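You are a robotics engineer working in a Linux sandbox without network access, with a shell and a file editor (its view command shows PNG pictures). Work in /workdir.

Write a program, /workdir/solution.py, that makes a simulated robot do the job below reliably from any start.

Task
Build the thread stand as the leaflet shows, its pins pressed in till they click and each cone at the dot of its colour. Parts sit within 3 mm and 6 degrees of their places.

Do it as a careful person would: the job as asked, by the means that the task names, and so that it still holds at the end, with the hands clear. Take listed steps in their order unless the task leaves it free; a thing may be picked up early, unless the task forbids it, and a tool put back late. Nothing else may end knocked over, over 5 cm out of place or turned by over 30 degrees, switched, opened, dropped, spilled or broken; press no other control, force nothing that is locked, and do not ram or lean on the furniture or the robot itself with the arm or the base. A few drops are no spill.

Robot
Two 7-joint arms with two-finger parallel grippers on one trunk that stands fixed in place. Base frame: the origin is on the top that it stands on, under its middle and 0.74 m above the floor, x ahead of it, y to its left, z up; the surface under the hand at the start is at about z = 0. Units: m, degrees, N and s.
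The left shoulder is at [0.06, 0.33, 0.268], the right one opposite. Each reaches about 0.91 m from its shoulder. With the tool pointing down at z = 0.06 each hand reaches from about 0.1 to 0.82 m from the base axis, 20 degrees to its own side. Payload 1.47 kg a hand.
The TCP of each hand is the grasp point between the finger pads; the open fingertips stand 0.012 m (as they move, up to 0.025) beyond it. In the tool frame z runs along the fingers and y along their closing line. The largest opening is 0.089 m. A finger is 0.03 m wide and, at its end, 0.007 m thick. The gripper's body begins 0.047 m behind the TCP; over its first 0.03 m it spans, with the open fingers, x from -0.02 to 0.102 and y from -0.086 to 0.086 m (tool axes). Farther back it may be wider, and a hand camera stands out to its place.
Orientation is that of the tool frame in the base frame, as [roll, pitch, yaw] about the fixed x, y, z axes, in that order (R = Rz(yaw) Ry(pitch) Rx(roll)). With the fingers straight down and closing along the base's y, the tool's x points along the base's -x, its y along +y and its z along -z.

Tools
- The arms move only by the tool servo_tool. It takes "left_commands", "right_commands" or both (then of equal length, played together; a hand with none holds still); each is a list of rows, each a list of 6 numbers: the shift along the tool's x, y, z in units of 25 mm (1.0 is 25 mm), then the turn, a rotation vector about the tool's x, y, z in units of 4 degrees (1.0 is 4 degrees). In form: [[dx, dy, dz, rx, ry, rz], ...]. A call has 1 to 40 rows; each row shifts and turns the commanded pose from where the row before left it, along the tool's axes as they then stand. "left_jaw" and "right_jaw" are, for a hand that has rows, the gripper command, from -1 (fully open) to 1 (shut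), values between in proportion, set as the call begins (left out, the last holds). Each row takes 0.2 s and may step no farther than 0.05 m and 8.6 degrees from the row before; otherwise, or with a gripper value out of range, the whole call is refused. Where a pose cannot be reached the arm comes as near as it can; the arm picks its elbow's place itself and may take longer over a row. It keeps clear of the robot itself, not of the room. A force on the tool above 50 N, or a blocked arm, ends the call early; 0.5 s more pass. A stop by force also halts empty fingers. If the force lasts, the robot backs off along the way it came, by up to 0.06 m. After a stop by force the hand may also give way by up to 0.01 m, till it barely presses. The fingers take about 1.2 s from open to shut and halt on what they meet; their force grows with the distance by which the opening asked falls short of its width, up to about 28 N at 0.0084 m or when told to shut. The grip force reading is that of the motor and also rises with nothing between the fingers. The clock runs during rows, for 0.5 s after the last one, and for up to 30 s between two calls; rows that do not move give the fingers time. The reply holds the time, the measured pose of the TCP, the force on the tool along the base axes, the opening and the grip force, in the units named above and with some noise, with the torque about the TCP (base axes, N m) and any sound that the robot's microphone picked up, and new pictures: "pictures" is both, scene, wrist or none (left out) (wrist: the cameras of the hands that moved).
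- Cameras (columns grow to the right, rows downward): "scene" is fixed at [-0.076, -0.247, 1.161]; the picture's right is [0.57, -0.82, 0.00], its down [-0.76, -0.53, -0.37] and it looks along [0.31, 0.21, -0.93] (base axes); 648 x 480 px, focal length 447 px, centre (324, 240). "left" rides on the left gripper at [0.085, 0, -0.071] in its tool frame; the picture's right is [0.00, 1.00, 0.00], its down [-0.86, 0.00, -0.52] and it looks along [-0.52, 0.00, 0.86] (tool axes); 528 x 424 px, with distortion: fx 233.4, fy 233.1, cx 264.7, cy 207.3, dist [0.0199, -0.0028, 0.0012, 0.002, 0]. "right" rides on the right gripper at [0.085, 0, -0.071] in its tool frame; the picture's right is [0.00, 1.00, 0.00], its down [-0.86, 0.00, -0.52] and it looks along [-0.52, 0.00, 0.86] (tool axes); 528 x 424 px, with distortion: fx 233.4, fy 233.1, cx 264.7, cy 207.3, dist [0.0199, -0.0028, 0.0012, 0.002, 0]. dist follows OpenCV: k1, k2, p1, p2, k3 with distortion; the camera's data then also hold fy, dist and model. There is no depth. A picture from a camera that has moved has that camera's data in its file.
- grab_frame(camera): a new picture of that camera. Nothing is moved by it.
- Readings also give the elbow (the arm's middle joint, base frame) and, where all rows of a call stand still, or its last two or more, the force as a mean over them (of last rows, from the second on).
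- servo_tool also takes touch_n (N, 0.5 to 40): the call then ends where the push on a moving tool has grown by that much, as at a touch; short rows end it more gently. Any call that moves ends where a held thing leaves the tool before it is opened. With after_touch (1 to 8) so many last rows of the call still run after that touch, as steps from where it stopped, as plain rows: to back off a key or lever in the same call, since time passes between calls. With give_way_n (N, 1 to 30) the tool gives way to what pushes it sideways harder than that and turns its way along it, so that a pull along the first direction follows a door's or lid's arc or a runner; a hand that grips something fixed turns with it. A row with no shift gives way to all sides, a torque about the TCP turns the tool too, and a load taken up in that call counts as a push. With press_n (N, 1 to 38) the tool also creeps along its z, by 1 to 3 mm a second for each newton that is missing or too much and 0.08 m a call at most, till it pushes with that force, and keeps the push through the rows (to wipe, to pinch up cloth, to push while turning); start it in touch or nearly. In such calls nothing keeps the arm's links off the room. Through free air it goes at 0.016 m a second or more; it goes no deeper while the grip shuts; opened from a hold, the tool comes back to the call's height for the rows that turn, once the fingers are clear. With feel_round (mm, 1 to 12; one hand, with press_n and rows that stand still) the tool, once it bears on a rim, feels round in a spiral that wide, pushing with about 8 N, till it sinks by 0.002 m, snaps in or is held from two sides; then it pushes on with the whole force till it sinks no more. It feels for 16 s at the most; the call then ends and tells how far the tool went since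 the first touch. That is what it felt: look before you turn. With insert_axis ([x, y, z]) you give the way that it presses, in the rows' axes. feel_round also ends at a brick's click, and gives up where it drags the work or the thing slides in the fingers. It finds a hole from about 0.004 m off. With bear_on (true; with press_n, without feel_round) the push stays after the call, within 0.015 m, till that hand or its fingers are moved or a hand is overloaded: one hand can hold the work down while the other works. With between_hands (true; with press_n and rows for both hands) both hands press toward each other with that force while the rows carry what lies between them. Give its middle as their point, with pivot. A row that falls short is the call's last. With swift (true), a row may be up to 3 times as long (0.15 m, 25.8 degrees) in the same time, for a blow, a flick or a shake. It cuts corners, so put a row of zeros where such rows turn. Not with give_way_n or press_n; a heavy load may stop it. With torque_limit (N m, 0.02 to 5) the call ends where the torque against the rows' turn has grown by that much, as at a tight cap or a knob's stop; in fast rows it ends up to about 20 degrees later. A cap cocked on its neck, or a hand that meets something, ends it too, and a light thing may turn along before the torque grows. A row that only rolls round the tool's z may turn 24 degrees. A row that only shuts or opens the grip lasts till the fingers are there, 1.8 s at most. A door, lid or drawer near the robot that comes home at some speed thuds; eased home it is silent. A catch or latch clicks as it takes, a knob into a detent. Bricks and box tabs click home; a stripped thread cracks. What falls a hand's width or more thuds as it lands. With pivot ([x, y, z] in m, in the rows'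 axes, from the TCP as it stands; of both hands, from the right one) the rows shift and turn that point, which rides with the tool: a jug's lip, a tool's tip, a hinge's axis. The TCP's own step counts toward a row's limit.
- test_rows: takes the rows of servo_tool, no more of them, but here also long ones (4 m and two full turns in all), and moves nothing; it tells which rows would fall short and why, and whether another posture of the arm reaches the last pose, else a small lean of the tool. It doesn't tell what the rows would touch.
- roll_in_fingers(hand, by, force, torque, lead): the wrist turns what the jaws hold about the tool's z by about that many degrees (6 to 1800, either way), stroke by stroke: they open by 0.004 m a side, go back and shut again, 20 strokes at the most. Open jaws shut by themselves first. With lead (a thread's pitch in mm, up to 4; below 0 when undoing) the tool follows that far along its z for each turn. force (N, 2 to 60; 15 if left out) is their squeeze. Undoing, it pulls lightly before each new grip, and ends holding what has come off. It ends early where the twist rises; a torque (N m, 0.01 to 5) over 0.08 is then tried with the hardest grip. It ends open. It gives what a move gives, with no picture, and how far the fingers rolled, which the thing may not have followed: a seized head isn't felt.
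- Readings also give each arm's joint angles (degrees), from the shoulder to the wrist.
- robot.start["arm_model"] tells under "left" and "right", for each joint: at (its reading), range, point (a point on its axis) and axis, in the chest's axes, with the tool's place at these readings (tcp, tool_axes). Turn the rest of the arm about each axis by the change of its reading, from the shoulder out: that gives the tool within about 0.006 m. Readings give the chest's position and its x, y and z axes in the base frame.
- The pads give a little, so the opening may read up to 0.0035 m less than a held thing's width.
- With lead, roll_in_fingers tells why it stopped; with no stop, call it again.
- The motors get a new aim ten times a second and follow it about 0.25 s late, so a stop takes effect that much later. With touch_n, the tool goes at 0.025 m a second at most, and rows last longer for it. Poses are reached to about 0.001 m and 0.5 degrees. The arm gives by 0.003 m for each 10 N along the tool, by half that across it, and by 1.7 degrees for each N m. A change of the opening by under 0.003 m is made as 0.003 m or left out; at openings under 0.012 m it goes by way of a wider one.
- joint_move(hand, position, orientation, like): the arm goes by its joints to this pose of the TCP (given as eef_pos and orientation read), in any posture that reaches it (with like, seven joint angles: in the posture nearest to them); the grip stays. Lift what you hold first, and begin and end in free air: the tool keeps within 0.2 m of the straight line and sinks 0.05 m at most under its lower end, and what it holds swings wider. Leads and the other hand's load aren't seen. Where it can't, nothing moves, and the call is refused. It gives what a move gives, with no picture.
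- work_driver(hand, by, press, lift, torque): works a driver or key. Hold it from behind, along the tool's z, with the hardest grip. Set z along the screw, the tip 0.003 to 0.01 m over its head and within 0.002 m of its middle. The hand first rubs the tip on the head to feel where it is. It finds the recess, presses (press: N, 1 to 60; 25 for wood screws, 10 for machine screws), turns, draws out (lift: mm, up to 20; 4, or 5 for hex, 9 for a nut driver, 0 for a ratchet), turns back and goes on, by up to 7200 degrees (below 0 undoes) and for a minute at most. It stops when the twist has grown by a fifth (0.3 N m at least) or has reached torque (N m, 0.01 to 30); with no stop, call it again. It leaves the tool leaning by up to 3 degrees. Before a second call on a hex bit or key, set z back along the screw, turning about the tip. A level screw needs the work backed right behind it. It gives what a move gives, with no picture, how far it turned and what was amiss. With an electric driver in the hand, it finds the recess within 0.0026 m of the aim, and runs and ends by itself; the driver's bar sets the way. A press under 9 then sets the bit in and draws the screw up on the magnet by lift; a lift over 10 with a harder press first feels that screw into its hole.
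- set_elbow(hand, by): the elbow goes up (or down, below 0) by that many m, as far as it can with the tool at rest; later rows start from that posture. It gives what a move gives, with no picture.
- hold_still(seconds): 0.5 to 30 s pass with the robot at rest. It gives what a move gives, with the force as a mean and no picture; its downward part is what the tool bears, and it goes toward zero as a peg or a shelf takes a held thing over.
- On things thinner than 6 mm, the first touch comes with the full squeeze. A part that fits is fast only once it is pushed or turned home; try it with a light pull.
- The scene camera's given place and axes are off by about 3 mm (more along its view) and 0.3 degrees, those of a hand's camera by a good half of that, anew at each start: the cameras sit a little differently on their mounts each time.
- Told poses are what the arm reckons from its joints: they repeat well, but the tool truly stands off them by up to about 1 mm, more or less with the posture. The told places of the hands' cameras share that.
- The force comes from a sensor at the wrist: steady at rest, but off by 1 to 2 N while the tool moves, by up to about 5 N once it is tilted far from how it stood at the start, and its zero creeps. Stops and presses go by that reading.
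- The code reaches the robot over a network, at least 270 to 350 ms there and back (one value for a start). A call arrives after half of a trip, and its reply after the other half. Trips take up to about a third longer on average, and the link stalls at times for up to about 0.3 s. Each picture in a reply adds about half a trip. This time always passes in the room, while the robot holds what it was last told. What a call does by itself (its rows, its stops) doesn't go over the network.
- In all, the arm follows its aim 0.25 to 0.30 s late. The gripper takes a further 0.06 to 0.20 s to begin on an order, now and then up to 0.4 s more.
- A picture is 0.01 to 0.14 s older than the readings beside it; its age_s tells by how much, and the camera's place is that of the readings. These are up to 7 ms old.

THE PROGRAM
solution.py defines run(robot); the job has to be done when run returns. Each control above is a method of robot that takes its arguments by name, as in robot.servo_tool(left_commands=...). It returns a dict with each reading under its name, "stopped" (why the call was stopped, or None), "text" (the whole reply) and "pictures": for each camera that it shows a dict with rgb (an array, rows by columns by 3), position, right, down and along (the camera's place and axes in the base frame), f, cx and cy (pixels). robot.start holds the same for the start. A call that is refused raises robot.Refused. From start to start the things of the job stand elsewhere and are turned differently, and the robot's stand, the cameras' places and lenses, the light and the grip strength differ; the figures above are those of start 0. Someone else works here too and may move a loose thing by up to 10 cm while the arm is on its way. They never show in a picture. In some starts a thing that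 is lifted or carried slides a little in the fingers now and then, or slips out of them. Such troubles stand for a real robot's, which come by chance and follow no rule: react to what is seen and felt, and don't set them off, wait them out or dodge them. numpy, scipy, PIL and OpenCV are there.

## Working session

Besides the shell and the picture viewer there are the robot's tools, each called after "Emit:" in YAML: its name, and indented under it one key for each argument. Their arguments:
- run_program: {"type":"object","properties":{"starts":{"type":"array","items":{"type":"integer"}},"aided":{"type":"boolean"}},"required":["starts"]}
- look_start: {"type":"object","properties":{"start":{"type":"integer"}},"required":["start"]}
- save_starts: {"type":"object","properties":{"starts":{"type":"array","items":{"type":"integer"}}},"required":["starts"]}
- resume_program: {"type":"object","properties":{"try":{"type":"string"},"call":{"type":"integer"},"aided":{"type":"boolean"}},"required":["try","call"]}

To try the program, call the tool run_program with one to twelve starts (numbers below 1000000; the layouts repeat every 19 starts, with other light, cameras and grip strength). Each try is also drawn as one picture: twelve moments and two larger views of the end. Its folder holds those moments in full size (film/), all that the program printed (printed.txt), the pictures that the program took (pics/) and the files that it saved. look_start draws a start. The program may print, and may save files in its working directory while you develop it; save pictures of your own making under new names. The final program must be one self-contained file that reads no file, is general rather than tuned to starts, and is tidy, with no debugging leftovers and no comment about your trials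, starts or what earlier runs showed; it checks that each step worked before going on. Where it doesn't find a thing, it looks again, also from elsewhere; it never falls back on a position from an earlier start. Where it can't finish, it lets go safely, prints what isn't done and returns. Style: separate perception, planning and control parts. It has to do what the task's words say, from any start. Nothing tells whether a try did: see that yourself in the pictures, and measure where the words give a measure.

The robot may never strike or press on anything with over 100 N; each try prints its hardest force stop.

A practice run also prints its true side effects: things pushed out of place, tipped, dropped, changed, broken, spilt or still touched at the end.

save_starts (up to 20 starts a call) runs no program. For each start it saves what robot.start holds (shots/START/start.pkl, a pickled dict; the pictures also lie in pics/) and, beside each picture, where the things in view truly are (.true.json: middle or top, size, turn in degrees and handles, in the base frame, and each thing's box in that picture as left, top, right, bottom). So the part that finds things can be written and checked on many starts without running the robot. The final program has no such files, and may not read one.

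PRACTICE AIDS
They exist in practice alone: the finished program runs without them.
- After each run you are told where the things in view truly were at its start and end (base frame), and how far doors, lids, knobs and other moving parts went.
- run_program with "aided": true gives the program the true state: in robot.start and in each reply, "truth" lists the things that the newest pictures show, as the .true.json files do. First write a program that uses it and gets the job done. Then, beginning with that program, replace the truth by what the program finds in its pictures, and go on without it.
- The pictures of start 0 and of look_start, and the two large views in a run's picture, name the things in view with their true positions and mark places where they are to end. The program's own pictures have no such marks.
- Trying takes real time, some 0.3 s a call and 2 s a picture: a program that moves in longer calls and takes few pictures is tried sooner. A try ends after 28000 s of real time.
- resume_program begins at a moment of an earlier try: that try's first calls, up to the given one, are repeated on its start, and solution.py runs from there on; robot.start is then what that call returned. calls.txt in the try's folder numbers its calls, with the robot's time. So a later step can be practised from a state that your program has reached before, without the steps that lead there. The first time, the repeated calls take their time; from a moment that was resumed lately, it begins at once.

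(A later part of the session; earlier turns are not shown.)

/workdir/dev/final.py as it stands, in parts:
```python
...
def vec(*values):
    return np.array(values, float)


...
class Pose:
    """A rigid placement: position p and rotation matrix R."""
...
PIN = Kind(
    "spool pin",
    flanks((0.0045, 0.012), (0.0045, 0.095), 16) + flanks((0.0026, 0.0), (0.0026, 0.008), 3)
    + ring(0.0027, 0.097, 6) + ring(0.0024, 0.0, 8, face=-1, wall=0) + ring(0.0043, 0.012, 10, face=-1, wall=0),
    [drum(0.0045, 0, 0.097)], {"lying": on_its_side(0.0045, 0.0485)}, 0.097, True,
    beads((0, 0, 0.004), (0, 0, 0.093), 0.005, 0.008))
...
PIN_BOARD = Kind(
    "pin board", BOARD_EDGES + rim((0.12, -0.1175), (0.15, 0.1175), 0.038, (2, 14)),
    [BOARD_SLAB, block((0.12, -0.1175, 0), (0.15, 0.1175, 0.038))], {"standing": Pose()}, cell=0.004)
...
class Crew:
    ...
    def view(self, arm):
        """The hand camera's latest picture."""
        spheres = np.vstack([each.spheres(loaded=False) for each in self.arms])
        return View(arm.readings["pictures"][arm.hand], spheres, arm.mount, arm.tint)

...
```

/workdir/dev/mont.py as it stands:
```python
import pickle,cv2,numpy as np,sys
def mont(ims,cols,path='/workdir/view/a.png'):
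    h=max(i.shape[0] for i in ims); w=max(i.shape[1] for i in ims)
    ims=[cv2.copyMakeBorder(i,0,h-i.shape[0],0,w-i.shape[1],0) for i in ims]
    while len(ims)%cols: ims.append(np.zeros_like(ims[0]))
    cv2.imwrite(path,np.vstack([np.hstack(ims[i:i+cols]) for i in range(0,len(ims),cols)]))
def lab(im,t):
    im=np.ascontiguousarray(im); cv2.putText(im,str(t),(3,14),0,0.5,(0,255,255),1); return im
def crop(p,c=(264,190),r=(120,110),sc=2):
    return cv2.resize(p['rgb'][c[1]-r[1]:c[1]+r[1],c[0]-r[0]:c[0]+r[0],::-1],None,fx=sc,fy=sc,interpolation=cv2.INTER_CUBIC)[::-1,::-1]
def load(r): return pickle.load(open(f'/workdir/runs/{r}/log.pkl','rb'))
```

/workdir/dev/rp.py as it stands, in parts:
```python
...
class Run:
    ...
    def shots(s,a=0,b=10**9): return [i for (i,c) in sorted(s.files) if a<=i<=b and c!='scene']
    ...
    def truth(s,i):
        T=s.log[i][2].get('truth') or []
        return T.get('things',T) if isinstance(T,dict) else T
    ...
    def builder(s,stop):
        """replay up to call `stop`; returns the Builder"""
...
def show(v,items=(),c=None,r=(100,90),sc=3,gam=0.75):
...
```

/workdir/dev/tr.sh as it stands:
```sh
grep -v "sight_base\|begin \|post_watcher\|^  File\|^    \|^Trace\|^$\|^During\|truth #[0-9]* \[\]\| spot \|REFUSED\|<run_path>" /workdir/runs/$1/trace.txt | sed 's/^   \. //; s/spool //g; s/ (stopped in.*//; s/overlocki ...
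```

```bash
cd /workdir; sh dev/tr.sh 016_start52 150 | head -60; cat dev/rp.py
```

```text
#0 spot_fixture pin board [376.5 314.5   0. ]
#0 spot_fixture cone board False
#2 spot_fixture cone board [ 355.7 -340.8    0. ]
#2 spot_fixture base [247.7 -10.6   0. ]
#11 fit_mount 4 views [ 0.6 -0.5 -2.2] [-1.6  1.2  1.2] s0.96 base [248.6 -11.4   0. ]
#22 fit_mount 4 views [-1.  -0.2 -5.6] [-1.5  3.9  0.8] s0.92 base [247.6 -12.4   1.5]
#29 adjust_board pin board/st [378.8 315.8  -1.6] s0.49/226 d [ 2.3  1.4 -1.6]
#35 adjust_board cone board/st [ 355.5 -341.1   -0.3] s0.63/184 d [-0.1 -0.3 -0.3]
#37 sight pin/in [510.4 215.   57.6] s0.48/53 d [-1.2  0.8  0.1]
#38 sight pin/in [510.  215.7  57.7] s0.45/106 d [-0.4  0.8  0.1]
#39 feel_to 5N left -0.4 z 0.0728 F[-0.4, 0.0, 0.5] w0.0272
#39 take pin/in [511.2 215.7  57.4] s0.53/32 d [ 1.2  0.  -0.3]
#40 close_on left w0.0088 g26.5 lean 0 hold (0, 0, 0.052)
pin 1: the pin has slipped out of the left hand
#83 sight pin/in [511.5 281.2  57.5] s0.36/51 d [0. 0. 0.]
pin 1: a felt pad is not where it was
truth #87 [([0.484, 0.498, 0.02], 126.0, 0), ([0.426, 0.346, 0.029], -88.0, 0), ([0.428, 0.279, 0.029], -88.0, 0), ([0.43, 0.212, 0.029], -88.0, 0)]
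truth #91 [([0.251, 0.363, 0.013], -88.0, 0), ([0.254, 0.253, 0.013], -88.0, 0), ([0.339, 0.366, 0.013], -88.0, 0), ([0.342, 0.256, 0.013], -88.0, 0)]
#93 sight pin/in [511.7 281.1  57.5] s0.34/52 d [ 0.1 -0.2 -0. ]
pin 1: a pin is not where it was
#123 sight pin/in [511.4 348.3  57.5] s0.28/51 d [-0.   0.1 -0. ]
pin 1: a pin is not where it was
#149 sight pin/in [511.9 414.5  57.4] s0.38/51 d [ 0.6 -0.7 -0.1]
#150 sight pin/in [511.6 413.8  57.3] s0.45/102 d [-0.2 -0.7 -0.2]
#151 feel_to 5N left 0.3 z 0.0731 F[-0.3, -0.3, 0.3] w0.0272
#151 take pin/in [511.8 415.   57.6] s0.41/48 d [0.2 1.2 0.3]
#152 close_on left w0.0088 g26.9 lean 0 hold (0, 0, 0.052)
INJECT #154 pin [511.5 414.3 214.8]
pin 1: the pin has slipped out of the left hand
FAILED pin 1 5 attempts at the pin 1 have failed
#158 sight pin/in [511.2 414.9  57.1] s0.61/51 d [-0.4  1.1 -0.2]
#159 sight pin/in [511.1 414.7  56.8] s0.62/102 d [-0.1 -0.2 -0.3]
#160 feel_to 5N left 0.1 z 0.0724 F[-0.4, 0.0, 0.4] w0.0267
#160 take pin/in [510.5 413.9  56.2] s0.65/49 d [-0.6 -0.7 -0.6]
#161 close_on left w0.0088 g26.4 lean 0 hold (0, 0, 0.052)
#174 refit_held pin d[-2.1 -0.6 -1.2] r[-0.2 -3.6 -0. ] foot[-5.   2.   1.3] s0.78/111 TRUE[-3.4 -0.1 -0.8] t0
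#177 feel_to 5N left 7.3 z 0.0858 F[-0.7, -0.7, -2.1] w0.0088
#178 feel_to 14N left 19.9 z 0.0809 F[0.0, 0.3, 0.5] w0.0088 click
#181 sight_built pin 2v d[ 2.1  1.8 -1.4] tilt 2.5 s0.85/102 TRUE[-1.9 -0.1  0.5] t2
pin 2: done
pin 3: no pin is to be seen
pin 3: no pin is to be seen
pin 3: no pin is to be seen
pin 3: no pin is to be seen
pin 3: no pin is to be seen
FAILED pin 3 5 attempts at the pin 3 have failed
pin 4: no pin is to be seen
pin 4: no pin is to be seen
pin 4: no pin is to be seen
pin 4: no pin is to be seen
pin 4: no pin is to be seen
FAILED pin 4 5 attempts at the pin 4 have failed
#1093 sight felt pad/st [254.7 253.4  13.1] s0.95/41 d [ 0.5 -0.8  0.1]
#1094 sight felt pad/st [254.6 253.2  13.1] s0.88/84 d [-0.  -0.2  0. ]
#1095 feel_to 5N left -0.3 z 0.0324 F[-1.1, -0.1, 0.4] w0.0715 click
#1095 take felt pad/st [254.5 253.1  13.2] s0.68/41 d [-0.1 -0.1  0. ]
#1096 close_on left w0.0491 g3.9 lean 0 hold (0, 0, 0.004)
INJECT #1098 felt pad [254.6 253.3 174.3]
felt pad 2: the felt pad has slipped out of the left hand
truth #1106 [([0.252, 0.362, 0.013], -89.0, 0), ([0.254, 0.253, 0.013], -90.0, 0), ([0.34, 0.364, 0.013], -89.0, 0), ([0.342, 0.254, 0.013], -89.0, 0)
"""offline helpers: from rp import *"""
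import sys,pickle,time,json,glob,os,re; sys.path.insert(0,'/workdir/dev')
import final
from final import *
from mont import mont,lab
np.set_printoptions(suppress=True,linewidth=170,precision=2)
class Run:
    class Refused(Exception): pass
    def __init__(s,name):
        s.dir=glob.glob(f'/workdir/runs/{name}*')[0] if not os.path.isdir(f'/workdir/runs/{name}') else f'/workdir/runs/{name}'
        s.log=pickle.load(open(s.dir+'/log.pkl','rb')); s.i=0; s.stop=10**9
        files=sorted(glob.glob(s.dir+'/pics/*.png'),key=lambda f:int(os.path.basename(f).split('_')[0])); s.files={}
        for cam in ('left','right','scene'):
            F=[f for f in files if f.endswith(cam+'.png')]
            N=[i for i,(n,k,r) in enumerate(s.log) if isinstance(r,dict) and cam in r['pictures']]
            s.files.update({(i,cam):f for i,f in zip(N,F)})
        s.start=s.reply(0); s.text=open(s.dir+('/trace.txt' if os.path.exists(s.dir+'/trace.txt') else '/printed.txt')).read()
        s.mounts={}
        for n,p,r in re.findall(r'#(\d+) fit_mount \d views \[([^\]]*)\] \[([^\]]*)\]',s.text):
            s.mounts[list(s.log[int(n)][2]['pictures'])[0]]=Pose(np.array(p.split(),float)/1e3,rot_of(np.array(r.split(),float)/1e3))
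    def reply(s,i):
        r=dict(s.log[i][2]); r['pictures']={c:dict(p,rgb=cv2.imread(s.files[i,c])[...,::-1]) for c,p in r['pictures'].items()}; return r
    def shots(s,a=0,b=10**9): return [i for (i,c) in sorted(s.files) if a<=i<=b and c!='scene']
    def crew(s,i):
        class R: start=s.reply(i)
        return Crew(R,Scene())
    def view(s,i,cam=None):
        c=s.crew(i); P=c.arms[0].readings['pictures']; cam=cam or list(P)[0]
        a=c.arms[cam=="right"]; a.mount=s.mounts.get(cam); return c.view(a)
    def truth(s,i):
        T=s.log[i][2].get('truth') or []
        return T.get('things',T) if isinstance(T,dict) else T
    def _next(s,n,k):
        s.i+=1
        if s.i>s.stop or s.i>=len(s.log): raise StopIteration
        assert s.log[s.i][0]==n,(s.i,n,s.log[s.i][0])
        if isinstance(s.log[s.i][2],str): raise s.Refused(s.log[s.i][2])
        return s.reply(s.i)
    def servo_tool(s,**k): return s._next('servo_tool',k)
    def joint_move(s,**k): return s._next('joint_move',k)
    def builder(s,stop):
        """replay up to call `stop`; returns the Builder"""
        s.i=0; s.stop=stop; B=[]; init=Builder.__init__
        def i2(b,r): init(b,r); B.append(b)
        Builder.__init__=i2
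        import io,contextlib
        try:
            with contextlib.redirect_stdout(io.StringIO()): run(s)
        except StopIteration: pass
        except RuntimeError: pass
        Builder.__init__=init
        return B[0]
def show(v,items=(),c=None,r=(100,90),sc=3,gam=0.75):
    c=v.project(items[0][1].p if c is None else c) if (items or c is not None) else vec(264,212)
    c=np.clip(c,r,np.array([v.width,v.height])-r).astype(int); o=c-r
    im=cv2.resize(v.rgb[o[1]:o[1]+2*r[1],o[0]:o[0]+2*r[0],::-1],None,fx=sc,fy=sc,interpolation=cv2.INTER_CUBIC)
    im=np.ascontiguousarray((255*(np.clip(im,0,255)/255)**gam).astype(np.uint8))
    for ol,pose,col in items:
        P,_,_,vis=ol.seen_from(pose.inv()@v.pose.p); W=pose@P; vis=vis&v.shows(W)
        for uv in v.project(W[vis]): cv2.circle(im,tuple((((uv-o+0.5)*sc-0.5)*8).round().astype(int).tolist()),8,col,-1,cv2.LINE_AA,3)
    return im
def full(R,i,sc=1): 
    p=list(R.reply(i)['pictures'].values())[0]['rgb'][...,::-1]
    return lab(cv2.resize(p,None,fx=sc,fy=sc,interpolation=cv2.INTER_AREA),i)
```

```bash
cd /workdir; dev/py <<'E'
R=Run('016_start52')
ims=[]
for i,c in ((37,(510.4,215,57.6)),(83,(511.5,281.2,57.5)),(123,(511.4,348.3,57.5)),(158,(511.2,414.9,57.1))):
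    v=R.view(i); p=Pose(vec(*c)/1e3-vec(0,0,.0485))
    ims.append(lab(show(v,[],c=p.p+vec(0,0,.06),r=(50,60),sc=4),i)); ims.append(show(v,[(PIN.outline,p,(0,255,0))],c=p.p+vec(0,0,.06),r=(50,60),sc=4))
mont(ims,4)
E
cat dev/mont.py | head -20; sed -n 38,45p runs/016_start52/calls.txt | cut -c1-220
```

```text
import pickle,cv2,numpy as np,sys
def mont(ims,cols,path='/workdir/view/a.png'):
    h=max(i.shape[0] for i in ims); w=max(i.shape[1] for i in ims)
    ims=[cv2.copyMakeBorder(i,0,h-i.shape[0],0,w-i.shape[1],0) for i in ims]
    while len(ims)%cols: ims.append(np.zeros_like(ims[0]))
    cv2.imwrite(path,np.vstack([np.hstack(ims[i:i+cols]) for i in range(0,len(ims),cols)]))
def lab(im,t):
    im=np.ascontiguousarray(im); cv2.putText(im,str(t),(3,14),0,0.5,(0,255,255),1); return im
def crop(p,c=(264,190),r=(120,110),sc=2):
    return cv2.resize(p['rgb'][c[1]-r[1]:c[1]+r[1],c[0]-r[0]:c[0]+r[0],::-1],None,fx=sc,fy=sc,interpolation=cv2.INTER_CUBIC)[::-1,::-1]
def load(r): return pickle.load(open(f'/workdir/runs/{r}/log.pkl','rb'))
38 81.2 s servo_tool
39 84.6 s servo_tool
40 86.8 s servo_tool
41 89.2 s servo_tool
42 91.5 s joint_move
43 93.2 s joint_move
44 95.0 s servo_tool
45 97.7 s joint_move
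```

View /workdir/view/a.png

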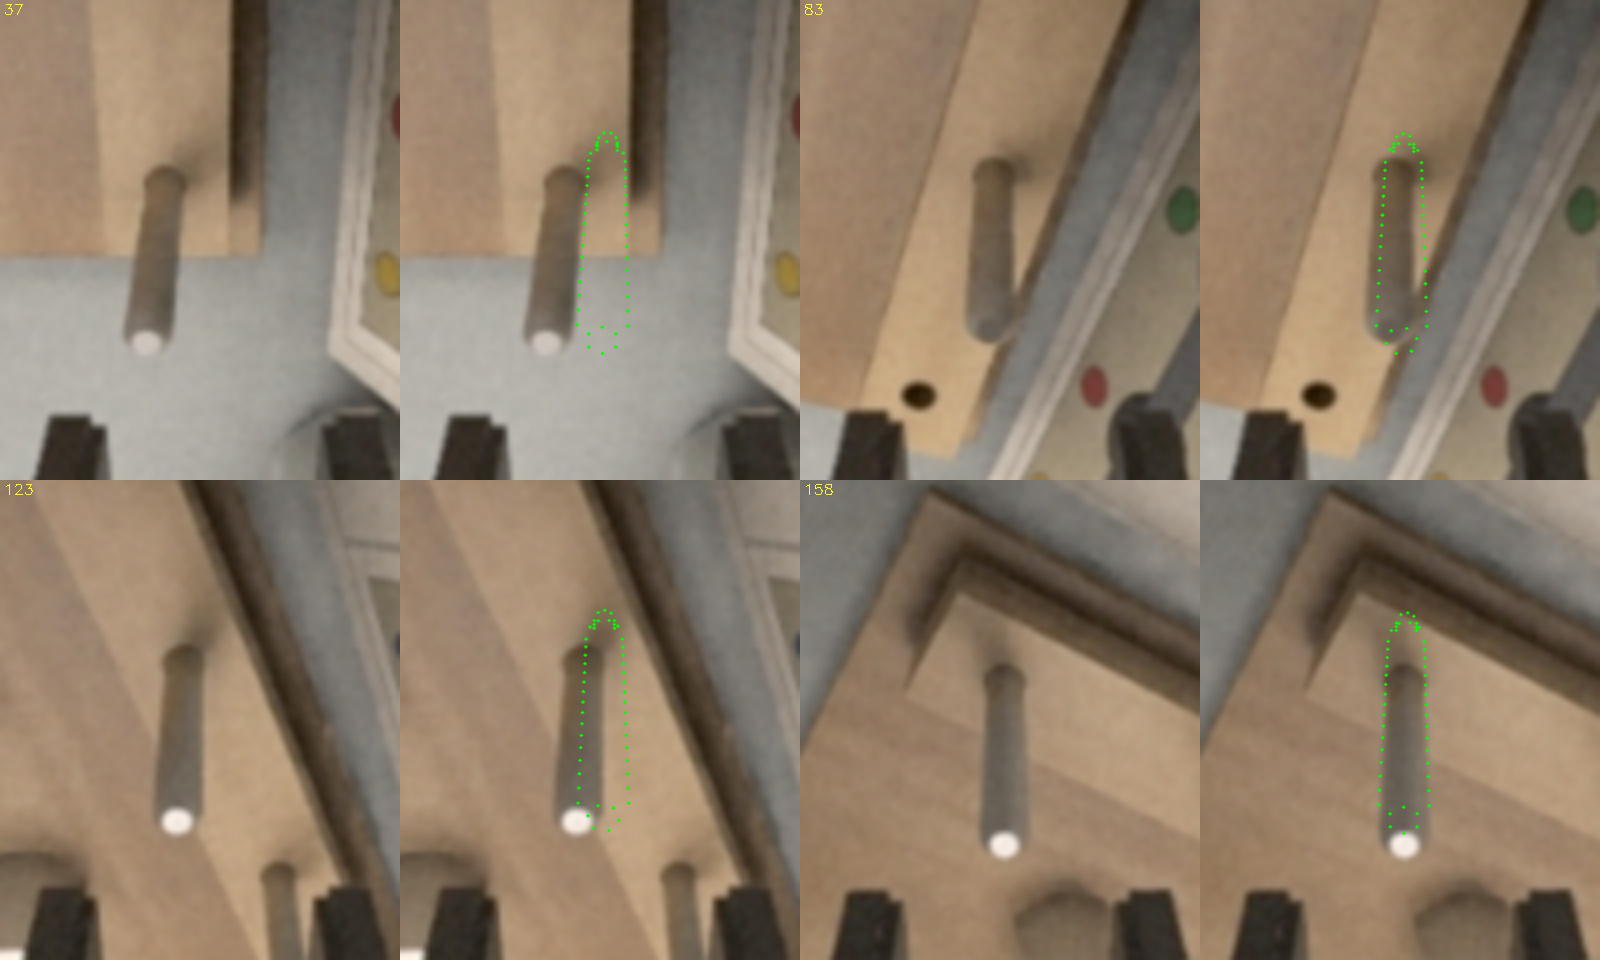

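```bash
cd /workdir; dev/py <<'E'
R=Run('016_start52')
for i in (0,29,37,83,158):
    print(i,[(t['name'],t['centre'],t['yaw']) for t in R.truth(i) if 'board' in t['name'] or 'tray' in t['name'] or 'pin' in t['name']])
import glob
for d in sorted(glob.glob('runs/01[3-6]*'))+sorted(glob.glob('/workdir/runs/01[3-6]*')):
    if not d.startswith('/'): continue
    t=open(d+'/trace.txt').read() if os.path.exists(d+'/trace.txt') else ''
    print(d[-11:],re.findall(r'adjust_board (\w+) board/st \S*.*?(s0\.\d+)/\d+ d (\[.*\])',t),re.findall(r'sight spool pin/in .*?(s0\.\d+)/\d+ d (\[.*\])',t)[:1])
b=R.builder(29)
ims=[]
for i in R.shots(23,29)+[0]:
    v=R.view(i,'left'); ims.append(show(v,[(PIN_BOARD.outline,b.scene.fixtures[PIN_BOARD].pose,(0,255,0))],r=(264,212),sc=1))
mont(ims,2)
E
```

```text
0 [('spool pin', [0.5, 0.415, 0.057], -90.0)]
29 [('spool pin', [0.5, 0.415, 0.057], -90.0)]
37 [('spool pin', [0.5, 0.415, 0.057], -90.0)]
83 [('spool pin', [0.504, 0.416, 0.057], -88.0)]
158 [('spool pin', [0.507, 0.412, 0.057], -80.0)]
013_start39 [('pin', 's0.84', '[ 1.  -2.5 -0.1]'), ('cone', 's0.61', '[ 2.  -2.5 -1. ]')] [('s0.61', '[0.9 0.  0. ]')]
013_start41 [('pin', 's0.85', '[-2.7 -0.5 -1.3]'), ('cone', 's0.80', '[ 0.4 -1.3 -0.5]')] [('s0.68', '[-0.3 -0.3 -0. ]')]
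013_start42 [('pin', 's0.81', '[ 2.4 -0.5 -1.2]'), ('cone', 's0.87', '[-0.4 -1.9 -0.3]')] [('s0.58', '[ 0.5 -1.   0. ]')]
013_start43 [('pin', 's0.80', '[ 2.8  0.7 -0.3]'), ('cone', 's0.81', '[-0.3  0.4 -0.6]')] [('s0.61', '[0.8 0.2 0. ]')]
013_start44 [('pin', 's0.87', '[ 1.2  1.6 -2.3]'), ('cone', 's0.83', '[ 2.5 -0.  -0.7]')] [('s0.79', '[-0.7 -0.8  0.1]')]
013_start46 [('pin', 's0.87', '[ 0.6  1.1 -0.8]'), ('cone', 's0.81', '[ 1.5  0.7 -0.6]')] [('s0.63', '[ 0.5 -0.2  0. ]')]
013_start47 [('pin', 's0.88', '[ 1.3 -0.3 -1. ]'), ('cone', 's0.69', '[ 1.4 -0.  -0.2]')] [('s0.77', '[ 0.5 -0.9  0.1]')]
013_start48 [('pin', 's0.89', '[ 1.4 -0.6 -0.7]'), ('cone', 's0.81', '[ 1.7  1.4 -0.3]')] [('s0.76', '[ 0.2  0.  -0.1]')]
013_start49 [('pin', 's0.85', '[ 0.3  1.6 -1.7]'), ('cone', 's0.73', '[ 1.6  1.4 -0.8]')] [('s0.65', '[ 0.8 -0.  -0. ]')]
013_start50 [('pin', 's0.87', '[ 1.5  0.5 -1.2]'), ('cone', 's0.71', '[ 0.3  2.3 -1.1]')] [('s0.75', '[ 0.4  0.1 -0.1]')]
013_start51 [('pin', 's0.85', '[ 4.3  0.2 -0.6]'), ('cone', 's0.79', '[ 3.6 -2.4 -0.5]')] [('s0.79', '[ 0.3 -0.1 -0.1]')]
013_start55 [('pin', 's0.87', '[ 2.   1.5 -1.3]'), ('cone', 's0.79', '[ 2.2  1.9 -0.4]')] [('s0.81', '[ 0.2 -0.9 -0.1]')]
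/014_start8 [] []
015_start38 [('pin', 's0.90', '[ 2.3  1.1 -0.8]'), ('cone', 's0.80', '[-0.1  0.7 -0.9]')] [('s0.63', '[-0.  -0.5  0. ]')]
015_start40 [('pin', 's0.84', '[-1.7  0.3 -1.6]'), ('cone', 's0.85', '[ 1.6 -2.  -1. ]')] [('s0.57', '[-1.1 -0.7 -0.2]')]
015_start43 [('pin', 's0.84', '[ 2.8  0.6 -0.6]'), ('cone', 's0.82', '[-0.6  0.6 -0.4]')] [('s0.58', '[1.  0.1 0. ]')]
015_start44 [('pin', 's0.86', '[ 0.5  1.1 -1.4]'), ('cone', 's0.83', '[ 2.5 -0.1 -0.1]')] [('s0.62', '[ 0.  -0.4 -0. ]')]
015_start48 [('pin', 's0.89', '[ 1.2 -0.7 -0.7]'), ('cone', 's0.79', '[ 1.3  1.3 -1. ]')] [('s0.69', '[ 0.4  0.5 -0.2]')]
015_start50 [('pin', 's0.90', '[ 1.2  0.5 -0.7]'), ('cone', 's0.72', '[ 0.5  2.3 -1.6]')] [('s0.71', '[ 0.9 -0.2 -0. ]')]
016_start39 [('pin', 's0.78', '[-6.7 -0.3  0. ]'), ('cone', 's0.60', '[ 1.8 -2.2 -1.5]')] [('s0.58', '[ 1.2 -0.1 -0. ]')]
016_start40 [('pin', 's0.85', '[-1.8  0.5 -1.7]'), ('cone', 's0.85', '[ 1.6 -2.  -0.6]')] [('s0.58', '[-1.  -0.6 -0.2]')]
016_start43 [('pin', 's0.83', '[ 2.6  0.4 -1. ]'), ('cone', 's0.83', '[-0.7  0.4 -0.3]')] [('s0.58', '[ 1.  -0.2  0.1]')]
016_start45 [('pin', 's0.86', '[-2.3  0.6 -0.2]'), ('cone', 's0.77', '[ 2.3 -2.2 -0.4]')] [('s0.75', '[-0.5 -1.3  0.2]')]
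016_start52 [('pin', 's0.49', '[ 2.3  1.4 -1.6]'), ('cone', 's0.63', '[-0.1 -0.3 -0.3]')] [('s0.48', '[-1.2  0.8  0.1]')]
016_start54 [('pin', 's0.80', '[ 1.8  1.4 -1.3]'), ('cone', 's0.73', '[ 0.2  0.1 -0.2]')] [('s0.71', '[-1.  -0.5  0.1]')]
```

View /workdir/view/a.png

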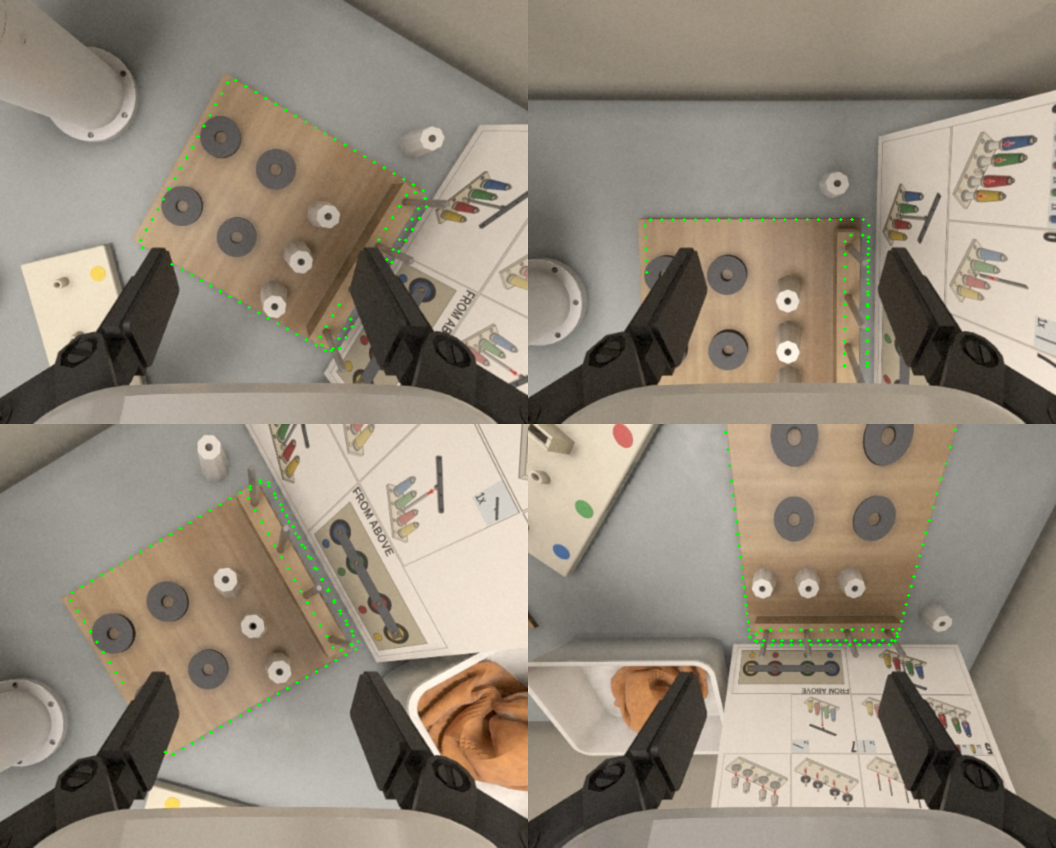

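```bash
cd /workdir/dev; cat ed.py; sed -n 1,236p p4_plan.py | grep -n "^def \|^class \|    def " ; sed -n '/^class Space/,/^def follow/p' p4_plan.py | head -90; sed -n '/^class PathFinder/,$p' p4_plan.py
```

```text
def sub(f,*pairs):
    f='/workdir/dev/'+f; s=open(f).read()
    for a,b in zip(pairs[::2],pairs[1::2]):
        assert a in s,(f,a); s=s.replace(a,b)
    open(f,'w').write(s)
def cut(f,a,b,new):
    f='/workdir/dev/'+f; s=open(f).read(); i=s.index(a); j=s.index(b,i+1) if b else len(s)
    open(f,'w').write(s[:i]+new+s[j:])
6:class Stuck(Exception):
14:def sphere_gap(a, ra, b, rb):
19:def gap_between(a, b):
23:class Space:
26:    def __init__(self, hand, solids, near, other_arm):
33:    def _gap(self, centres, radii, lenient=False):
47:    def tool_gap(self, poses, tool):
51:    def arm_gap(self, q, tool, with_tool=True):
62:class Stroke:
73:    def work(self):
77:def samples_along(poses):
85:def posture_cost(hand, q):
92:def run_along(space, poses, tool, postures, caution=1.0):
114:def with_best_posture(space, stroke, postures, start):
125:def travel_cost(start, postures):
129:def best_stroke(space, strokes, start, least=0.002):
149:class PathFinder:
152:    def __init__(self, space, tool, start, goal, random, margin=0.025):
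157:    def free_share(self, a, b):
166:    def _grow(self, tree, target):
174:    def _shorten(self, path):
184:    def _via(self, tries=60):
197:    def find(self, straight=True, rounds=300):
222:def split_for_joint_move(hand, a, b):
class Space:
    """What one arm has to keep clear of; on a stroke, the hand may pass close by the `near` solids."""

    def __init__(self, hand, solids, near, other_arm):
        self.hand, self.solids, self.spheres = hand, solids + near, other_arm
        self.allowance = np.repeat([0, ROOMY], [len(solids), len(near)])
        middles = np.array([solid.pose.p for solid in self.solids])
        extents = np.array([np.abs(solid.pose.R) @ solid.half for solid in self.solids])
        self.low, self.high = middles - extents, middles + extents

    def _gap(self, centres, radii, lenient=False):
        points, r = centres.reshape(-1, 3), np.tile(radii, len(centres))
        gap = np.full(len(points), SIGHT)
        low, high = points.min(0) - radii.max() - SIGHT, points.max(0) + radii.max() + SIGHT
        for k in np.flatnonzero(((self.high > low) & (self.low < high)).all(1)):
            distance = self.solids[k].distance(points) - r
            gap = np.minimum(gap, distance + lenient * self.allowance[k] * (distance > 0))
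        gap = gap.reshape(len(centres), -1).min(1)
        reach = self.spheres[:, 3:]
        near = self.spheres[((self.spheres[:, :3] + reach > low) & (self.spheres[:, :3] - reach < high)).all(1)]
        if len(near):
            gap = np.minimum(gap, sphere_gap(centres, radii, near[:, :3], near[:, 3]) - 0.006)
        return gap

    def tool_gap(self, poses, tool):
        """Least gap between the hand alone and the things around it, over the poses."""
        return self._gap(np.stack([pose @ tool[:, :3] for pose in poses]), tool[:, 3], True).min()

    def arm_gap(self, q, tool, with_tool=True):
        """Gap between the arm and everything else, itself included, in each posture."""
        links = placed_spheres(self.hand, np.atleast_2d(q), tool)
        gaps = [self._gap(*link) - 0.004 for link in links[1:6]]
        gaps += [np.minimum(sphere_gap(*links[i], *links[j]) - room, SIGHT) for (i, j), room in LINK_PAIRS.items()]
        if with_tool:
            gaps.append(self._gap(*links[6]))
        return np.min(gaps, 0)


@dataclass
class Stroke:
    """One way to run the tool along straight lines through `poses`; its work is done at the second one.

    Once planned, it has the arm's postures at its beginning and at its work."""
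    poses: list
    tool: np.ndarray
    cost: float = 0.0
    grip: object = None
    postures: tuple = ()

    @property
    def work(self):
        return self.poses[:2][-1]


def samples_along(poses):
    out = [poses[0]]
    for a, b in zip(poses, poses[1:]):
        count = int(np.ceil(max(norm(b.p - a.p) / 0.012, a.turn_to(b) / 5)))
        out += [a.toward(b, (i + 1) / count) for i in range(count)]
    return out


def posture_cost(hand, q):
    """Prefers the plain posture, away from joint limits and from a stretched or folded arm."""
    weakest = np.linalg.svd(jacobian(hand, q), compute_uv=False)[..., -1]
    return (4 * np.maximum(0.25 - limit_margin(q), 0) + 40 * np.maximum(0.05 - weakest, 0)
            + 3 * np.maximum(np.abs(q[..., 1]) - 0.9, 0) + 0.15 * np.abs(q[..., 4]) + 0.15 * np.abs(q[..., 2]))


def run_along(space, poses, tool, postures, caution=1.0):
    """What it costs to run the tool through the poses from each posture, and where the arm ends.

    The cost is infinite where the arm cannot."""
    q, left, costs, ends = postures, np.arange(len(postures)), np.zeros(len(postures)), postures.copy()
    samples = samples_along(poses)
    for index, pose in enumerate(samples):
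        if not len(q):
            break
        before = q
        q, missed = follow(space.hand, q, pose, 2)
        free = (missed < 5e-4) & (limit_margin(q) > 0.07 * caution) & (np.abs(q - before).max(1) < 0.3 - 0.1 * caution)
        if index % 3 == 0 or index == len(samples) - 1:
            gap = space.arm_gap(q, tool, with_tool=False)
            free &= gap > 0.005 * caution - 0.003
            costs[left] = np.maximum(costs[left], 3 * np.maximum(1 - gap / 0.025, 0) ** 2 + posture_cost(space.hand, q))
        costs[left[~free]] = np.inf
        q, left = q[free], left[free]
    ends[left] = q
    return costs, ends

class PathFinder:
    """Joint-space paths: straight where that is free, else by two random trees."""

    def __init__(self, space, tool, start, goal, random, margin=0.025):
        self.space, self.tool, self.random, self.margin = space, tool, random, margin
        self.ends = np.array([start, goal])
        self.end_gaps = space.arm_gap(self.ends, tool)

    def free_share(self, a, b):
        """The share of the way from a to b that is free; near the ends less room is asked for."""
        share = np.linspace(0, 1, int(np.abs((b - a) * JOINT_COST).sum() / 0.04) + 2)
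        q = a + share[:, None] * (b - a)
        away = np.linalg.norm((q[:, None] - self.ends) * JOINT_COST, axis=2)
        needed = np.minimum(self.margin, (self.end_gaps - 0.001 + 0.015 * away).min(1))
        blocked = np.flatnonzero(self.space.arm_gap(q, self.tool) < needed)
        return 1.0 if not len(blocked) else share[max(blocked[0] - 2, 0)]

    def _grow(self, tree, target):
        nearest = int(np.argmin([norm((node - target) * JOINT_COST) for node, _ in tree]))
        origin = tree[nearest][0]
        share = self.free_share(origin, target)
        if share * norm(target - origin) > 0.03 or share == 1:
            tree.append((origin + share * (target - origin), nearest))
        return share == 1

    def _shorten(self, path):
        for _ in range(2):
            short, i = [path[0]], 0
            while i < len(path) - 1:
                i = next(j for j in range(len(path) - 1, i, -1)
                         if j == i + 1 or self.free_share(path[i], path[j]) == 1)
                short.append(path[i])
            path = short[::-1]
        return path

    def _via(self, tries=60):
        """The shortest of some ways over one posture in between."""
        a, b = self.ends
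        spread = self.random.uniform(0.1, 0.6, (tries * 3, 1)) * self.random.normal(size=(tries * 3, 7))
        vias = np.clip(a + self.random.uniform(0, 1, (tries * 3, 1)) * (b - a) + spread,
                       JOINT_LOW + 0.1, JOINT_HIGH - 0.1)
        vias = vias[self.space.arm_gap(vias, self.tool) > self.margin]
        lengths = sum(np.linalg.norm((vias - end) * JOINT_COST, axis=1) for end in self.ends)
        for via in vias[np.argsort(lengths)[:tries]]:
            if self.free_share(a, via) == 1 and self.free_share(b, via) == 1:
                return [a, via, b]
        return None

    def find(self, straight=True, rounds=300):
        if straight and self.free_share(*self.ends) == 1:
            return list(self.ends)
        path = self._via()
        if path:
            return path
        trees = [[(end, -1)] for end in self.ends]
        for i in range(rounds):
            mine, other = trees[i % 2], trees[1 - i % 2]
            around = mine[self.random.integers(len(mine))][0]
            target = around + self.random.normal(size=7) * self.random.choice([0.25, 0.5, 0.9])
            count = len(mine)
            self._grow(mine, np.clip(target, JOINT_LOW + 0.1, JOINT_HIGH - 0.1))
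            if len(mine) > count and self._grow(other, mine[-1][0]):
                halves = []
                for tree in trees:
                    chain, k = [], len(tree) - 1
                    while k >= 0:
                        chain.append(tree[k][0])
                        k = tree[k][1]
                    halves.append(chain)
                return self._shorten(halves[0][::-1] + halves[1][1:])
        return None


def split_for_joint_move(hand, a, b):
    """Cuts a joint-space line into pieces along which the tool neither swings wide nor sinks.

    Where the wrist passes through its straight position or lifts the tool, the pieces are short."""
    q = np.linspace(a, b, 15)
    points, axes = link_frames(hand, q)[-1]
    swing = np.linalg.norm(points - np.linspace(points[0], points[-1], 15), axis=1).max()
    sink = min(points[0, 2], points[-1, 2]) - points[:, 2].min()
    is_awkward = np.abs(q[:, 5]).min() < 0.25 or axes[:, 2, 2].max() > -0.45
    if swing < 0.14 and sink < 0.035 and not (is_awkward and np.abs(b - a).max() > 0.4):
        return [b]
    middle = (a + b) / 2
    return split_for_joint_move(hand, a, middle) + split_for_joint_move(hand, middle, b)
```

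```bash
cd /workdir/dev; cat fake.py; cat stress.py
```

```text
"""kinematic stand-in with oracle perception, to exercise planning offline"""
import sys,json,pickle,time,glob; sys.path.insert(0,'/workdir/dev')
import final
from final import *
np.set_printoptions(suppress=True,linewidth=170,precision=2)
class Fake:
    class Refused(Exception): pass
    def __init__(s,start):
        s.start=dict(start); s.q={h:joints_from(h,start[h+'_joint angles']) for h in HANDS}; s.w={h:0.0888 for h in HANDS}; s.f={h:0 for h in HANDS}
        s.aim={h:tool_pose(h,s.q[h]) for h in HANDS}; s.calls=0; s.moves=0; s.start.update(s.reply())
    def reply(s):
        r={'text':'','stopped':None,'pictures':{}}; s.calls+=1
        for h in HANDS:
            p=tool_pose(h,s.q[h]); r[h+'_eef_pos']=p.p; r[h+'_orientation']=Rotation.from_matrix(p.R).as_euler('xyz',degrees=True)
            r[h+'_joint angles']=joints_as_read(h,s.q[h]); r[h+'_opening']=s.w[h]; r[h+'_grip_force']=s.f[h]
        return r
    def joint_move(s,hand,position,like,orientation):
        s.q[hand]=joints_from(hand,like); s.aim[hand]=tool_pose(hand,s.q[hand]); s.moves+=1; return s.reply()
    def servo_tool(s,**k):
        for h in HANDS:
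            for row in k.get(h+'_commands',()):
                s.aim[h]=s.aim[h]@Pose(np.array(row[:3])*.025,rot_of(np.radians(np.array(row[3:])*4)))
                s.q[h]=np.clip(follow(h,s.q[h][None],s.aim[h])[0][0],JOINT_LOW,JOINT_HIGH)
            if h+'_jaw' in k: s.w[h]=(1-k[h+'_jaw'])/2*FULL_OPENING; s.f[h]=0
        return s.reply()
def _close(a,kind,w): a.robot.w[a.hand]=w; a.robot.f[a.hand]=20; a.readings.update(a.robot.reply()); return True
Arm.close=_close
def _press(b,arm,step,at): arm.move(at)
Builder.press_in=_press
class V:
    def __init__(s,p): s.pose=p
    def moved(s,m): return s
Crew.view=lambda c,a: V(a.pose)
final.refit=lambda v,t,*a,**k: replace(t,support=.9,seen=100)
final.refit_widely=lambda v,t,*a,**k: replace(t,support=.9,seen=100)
final.fit_outline=lambda v,o,p,*a,**k: Fit(p,100,.9)
Scene.check=lambda *a: []
Scene.spot=lambda *a: None
KN={'felt pad':PAD,'cone holder':HOLDER,'overlocking cone':CONE,'thread guide':GUIDE}
HUE={'blue':220,'green':120,'red':0,'yellow':55}
def world(n):
    T={}
    for c in('scene','left','right'):
        for x in json.load(open(f'/workdir/shots/{n}/pics/000_{c}.true.json'))['things']: T[(x['name'],tuple(x['centre']))]=x
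    T=list(T.values()); b=Builder(Fake(pickle.load(open(f'/workdir/shots/{n}/start.pkl','rb')))); sc=b.scene
    g=lambda name:[x for x in T if x['name'].endswith(name)]
    x=g('stand base')[0]; sc.move_fixture(BASE,Pose(vec(*x['centre'][:2],0),rot_z(np.radians(x['yaw'])))@Pose((0,.006,0)))
    m=vec(*g('guide mast')[0]['centre'][:2],0)-vec(.125,.02,0)
    sc.move_fixture(CONE_BOARD,Pose(m)); sc.move_fixture(PIN_BOARD,Pose(m+vec(0,.67,0))); sc.furnish(); sc.dot_hues=list(HUE.values())
    for name,kind in KN.items():
        for x in g(name):
            rest='standing' if x['tilt']<30 else 'lying' if x['tilt']<130 else 'upside down'
            z=x['foot_top_z'][0] if rest!='lying' else sc.level_at(vec(*x['centre']))
            sc.loose.append(Thing(kind,Pose(vec(*x['centre'][:2],z),rot_z(np.radians(x['yaw'])))@kind.rests[rest],rest,.9,100,HUE.get(x['name'].split()[0])))
    if not sc.at_hand(CONE,220): sc.loose.append(Thing(CONE,Pose((.104,-.479,0)),'standing',.9,100,220))
    if not sc.at_hand(CONE,0): sc.loose.append(Thing(CONE,Pose((.16,-.25,0),rot_z(1.))@CONE.rests['lying'],'lying',.9,100,0))
    for x in (-.12,-.032):
        for y in (-.055,.055):
            p=sc.fixtures[PIN_BOARD].pose@vec(x,y,.009)
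            if len(sc.at_hand(PAD))<4 and all(norm(t.pose.p-p)>.05 for t in sc.loose): sc.loose.append(Thing(PAD,Pose(p),'standing',.9,100))
    return b
def build(b,steps=None,quiet=True):
    import io,contextlib
    out=io.StringIO(); t=time.process_time(); ok=True
    with contextlib.redirect_stdout(out):
        for st in steps or building_steps(b.scene.dot_hues):
            try: b.carry_out(st)
            except Stuck as e: print('GIVE UP',e); ok=False; break
    L=[l for l in out.getvalue().splitlines() if not l.endswith(': done')]
    return ok,L,time.process_time()-t
def spy(owner,name,show):
    f=getattr(owner,name)
    def g(*a,**k):
        r=f(*a,**k); m=show(r,*a)
        if m: print(name,m)
        return r
    setattr(owner,name,g)
spy(Crew,'post_watcher',lambda r,c,a,*x: not r and f'NONE {a.held.kind.name}')
spy(Handler,'hand_over',lambda r,*a: str(r))
spy(Handler,'put_down',lambda r,h,a: h.scene.loose[-1].kind.name+' '+h.scene.loose[-1].rest)
if __name__=='__main__':
    for n in sys.argv[1:]:
        b=world(int(n)); ok,L,t=build(b); r=b.crew.arms[0].robot
        print(n,ok,f'cpu {t:.0f} calls {r.calls} jm {r.moves}',' | '.join(L)[:400],flush=True)
from fake import *
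import sys
seed=int(sys.argv[1]); N=int(sys.argv[2]); only=sys.argv[3:] 
def case(k):
    rng=np.random.default_rng(k); n=int(rng.integers(19)); b=world(n); sc=b.scene
    steps=building_steps(sc.dot_hues); i=int(rng.choice(len(steps),p=np.array([3]*4+[1]*4+[1.5]*4+[1.5]*4+[6,6])/40))
    for st in steps[:i+1]:
        t=sc.at_hand(st.kind,st.hue)[0]; sc.loose.remove(t)
        if st is not steps[i]: sc.built.append(replace(t,pose=st.pose(),rest='standing'))
    st=steps[i]; src=t.middle
    sc.loose=[u for u in sc.loose if u.kind is not st.kind]
    for _ in range(500):
        rest=rng.choice(list(st.kind.rests)); p=src+rng.uniform()*(sc.base.p-src)+rng.normal(size=3)*.05; p[2]=0
        if p[0]<.1: continue
        p[2]=sc.level_at(p); th=Thing(st.kind,Pose(p,rot_z(rng.uniform(0,7)))@st.kind.rests[rest],rest,.9,100,st.hue)
        core=th.pose@st.kind.hull[:,:3]
        if min((s.distance(core)-.85*st.kind.hull[:,3]).min() for s in sc.solids()+sc.furniture+COLUMNS+HEAD_POST+[s for s in sc.supports()[1:] if s.pose.p[2]+s.half[2]>p[2]+.001])>0: break
    sc.loose.append(th); return b,st,th,n
if __name__=='__main__':
  for k in (map(int,only) if only else range(seed,seed+N)):
    b,st,th,n=case(k); d=f'{k} L{n} {st} {th.rest} {th.middle}'; ok,L,t=build(b,[st])
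    L=[l.split(': ',1)[-1] for l in L]; L=[l for j,l in enumerate(L) if l not in L[:j]]
    print('OK ' if ok else 'BAD',d,f'{t:.0f}s',' | '.join(L)[:200],flush=True)
```

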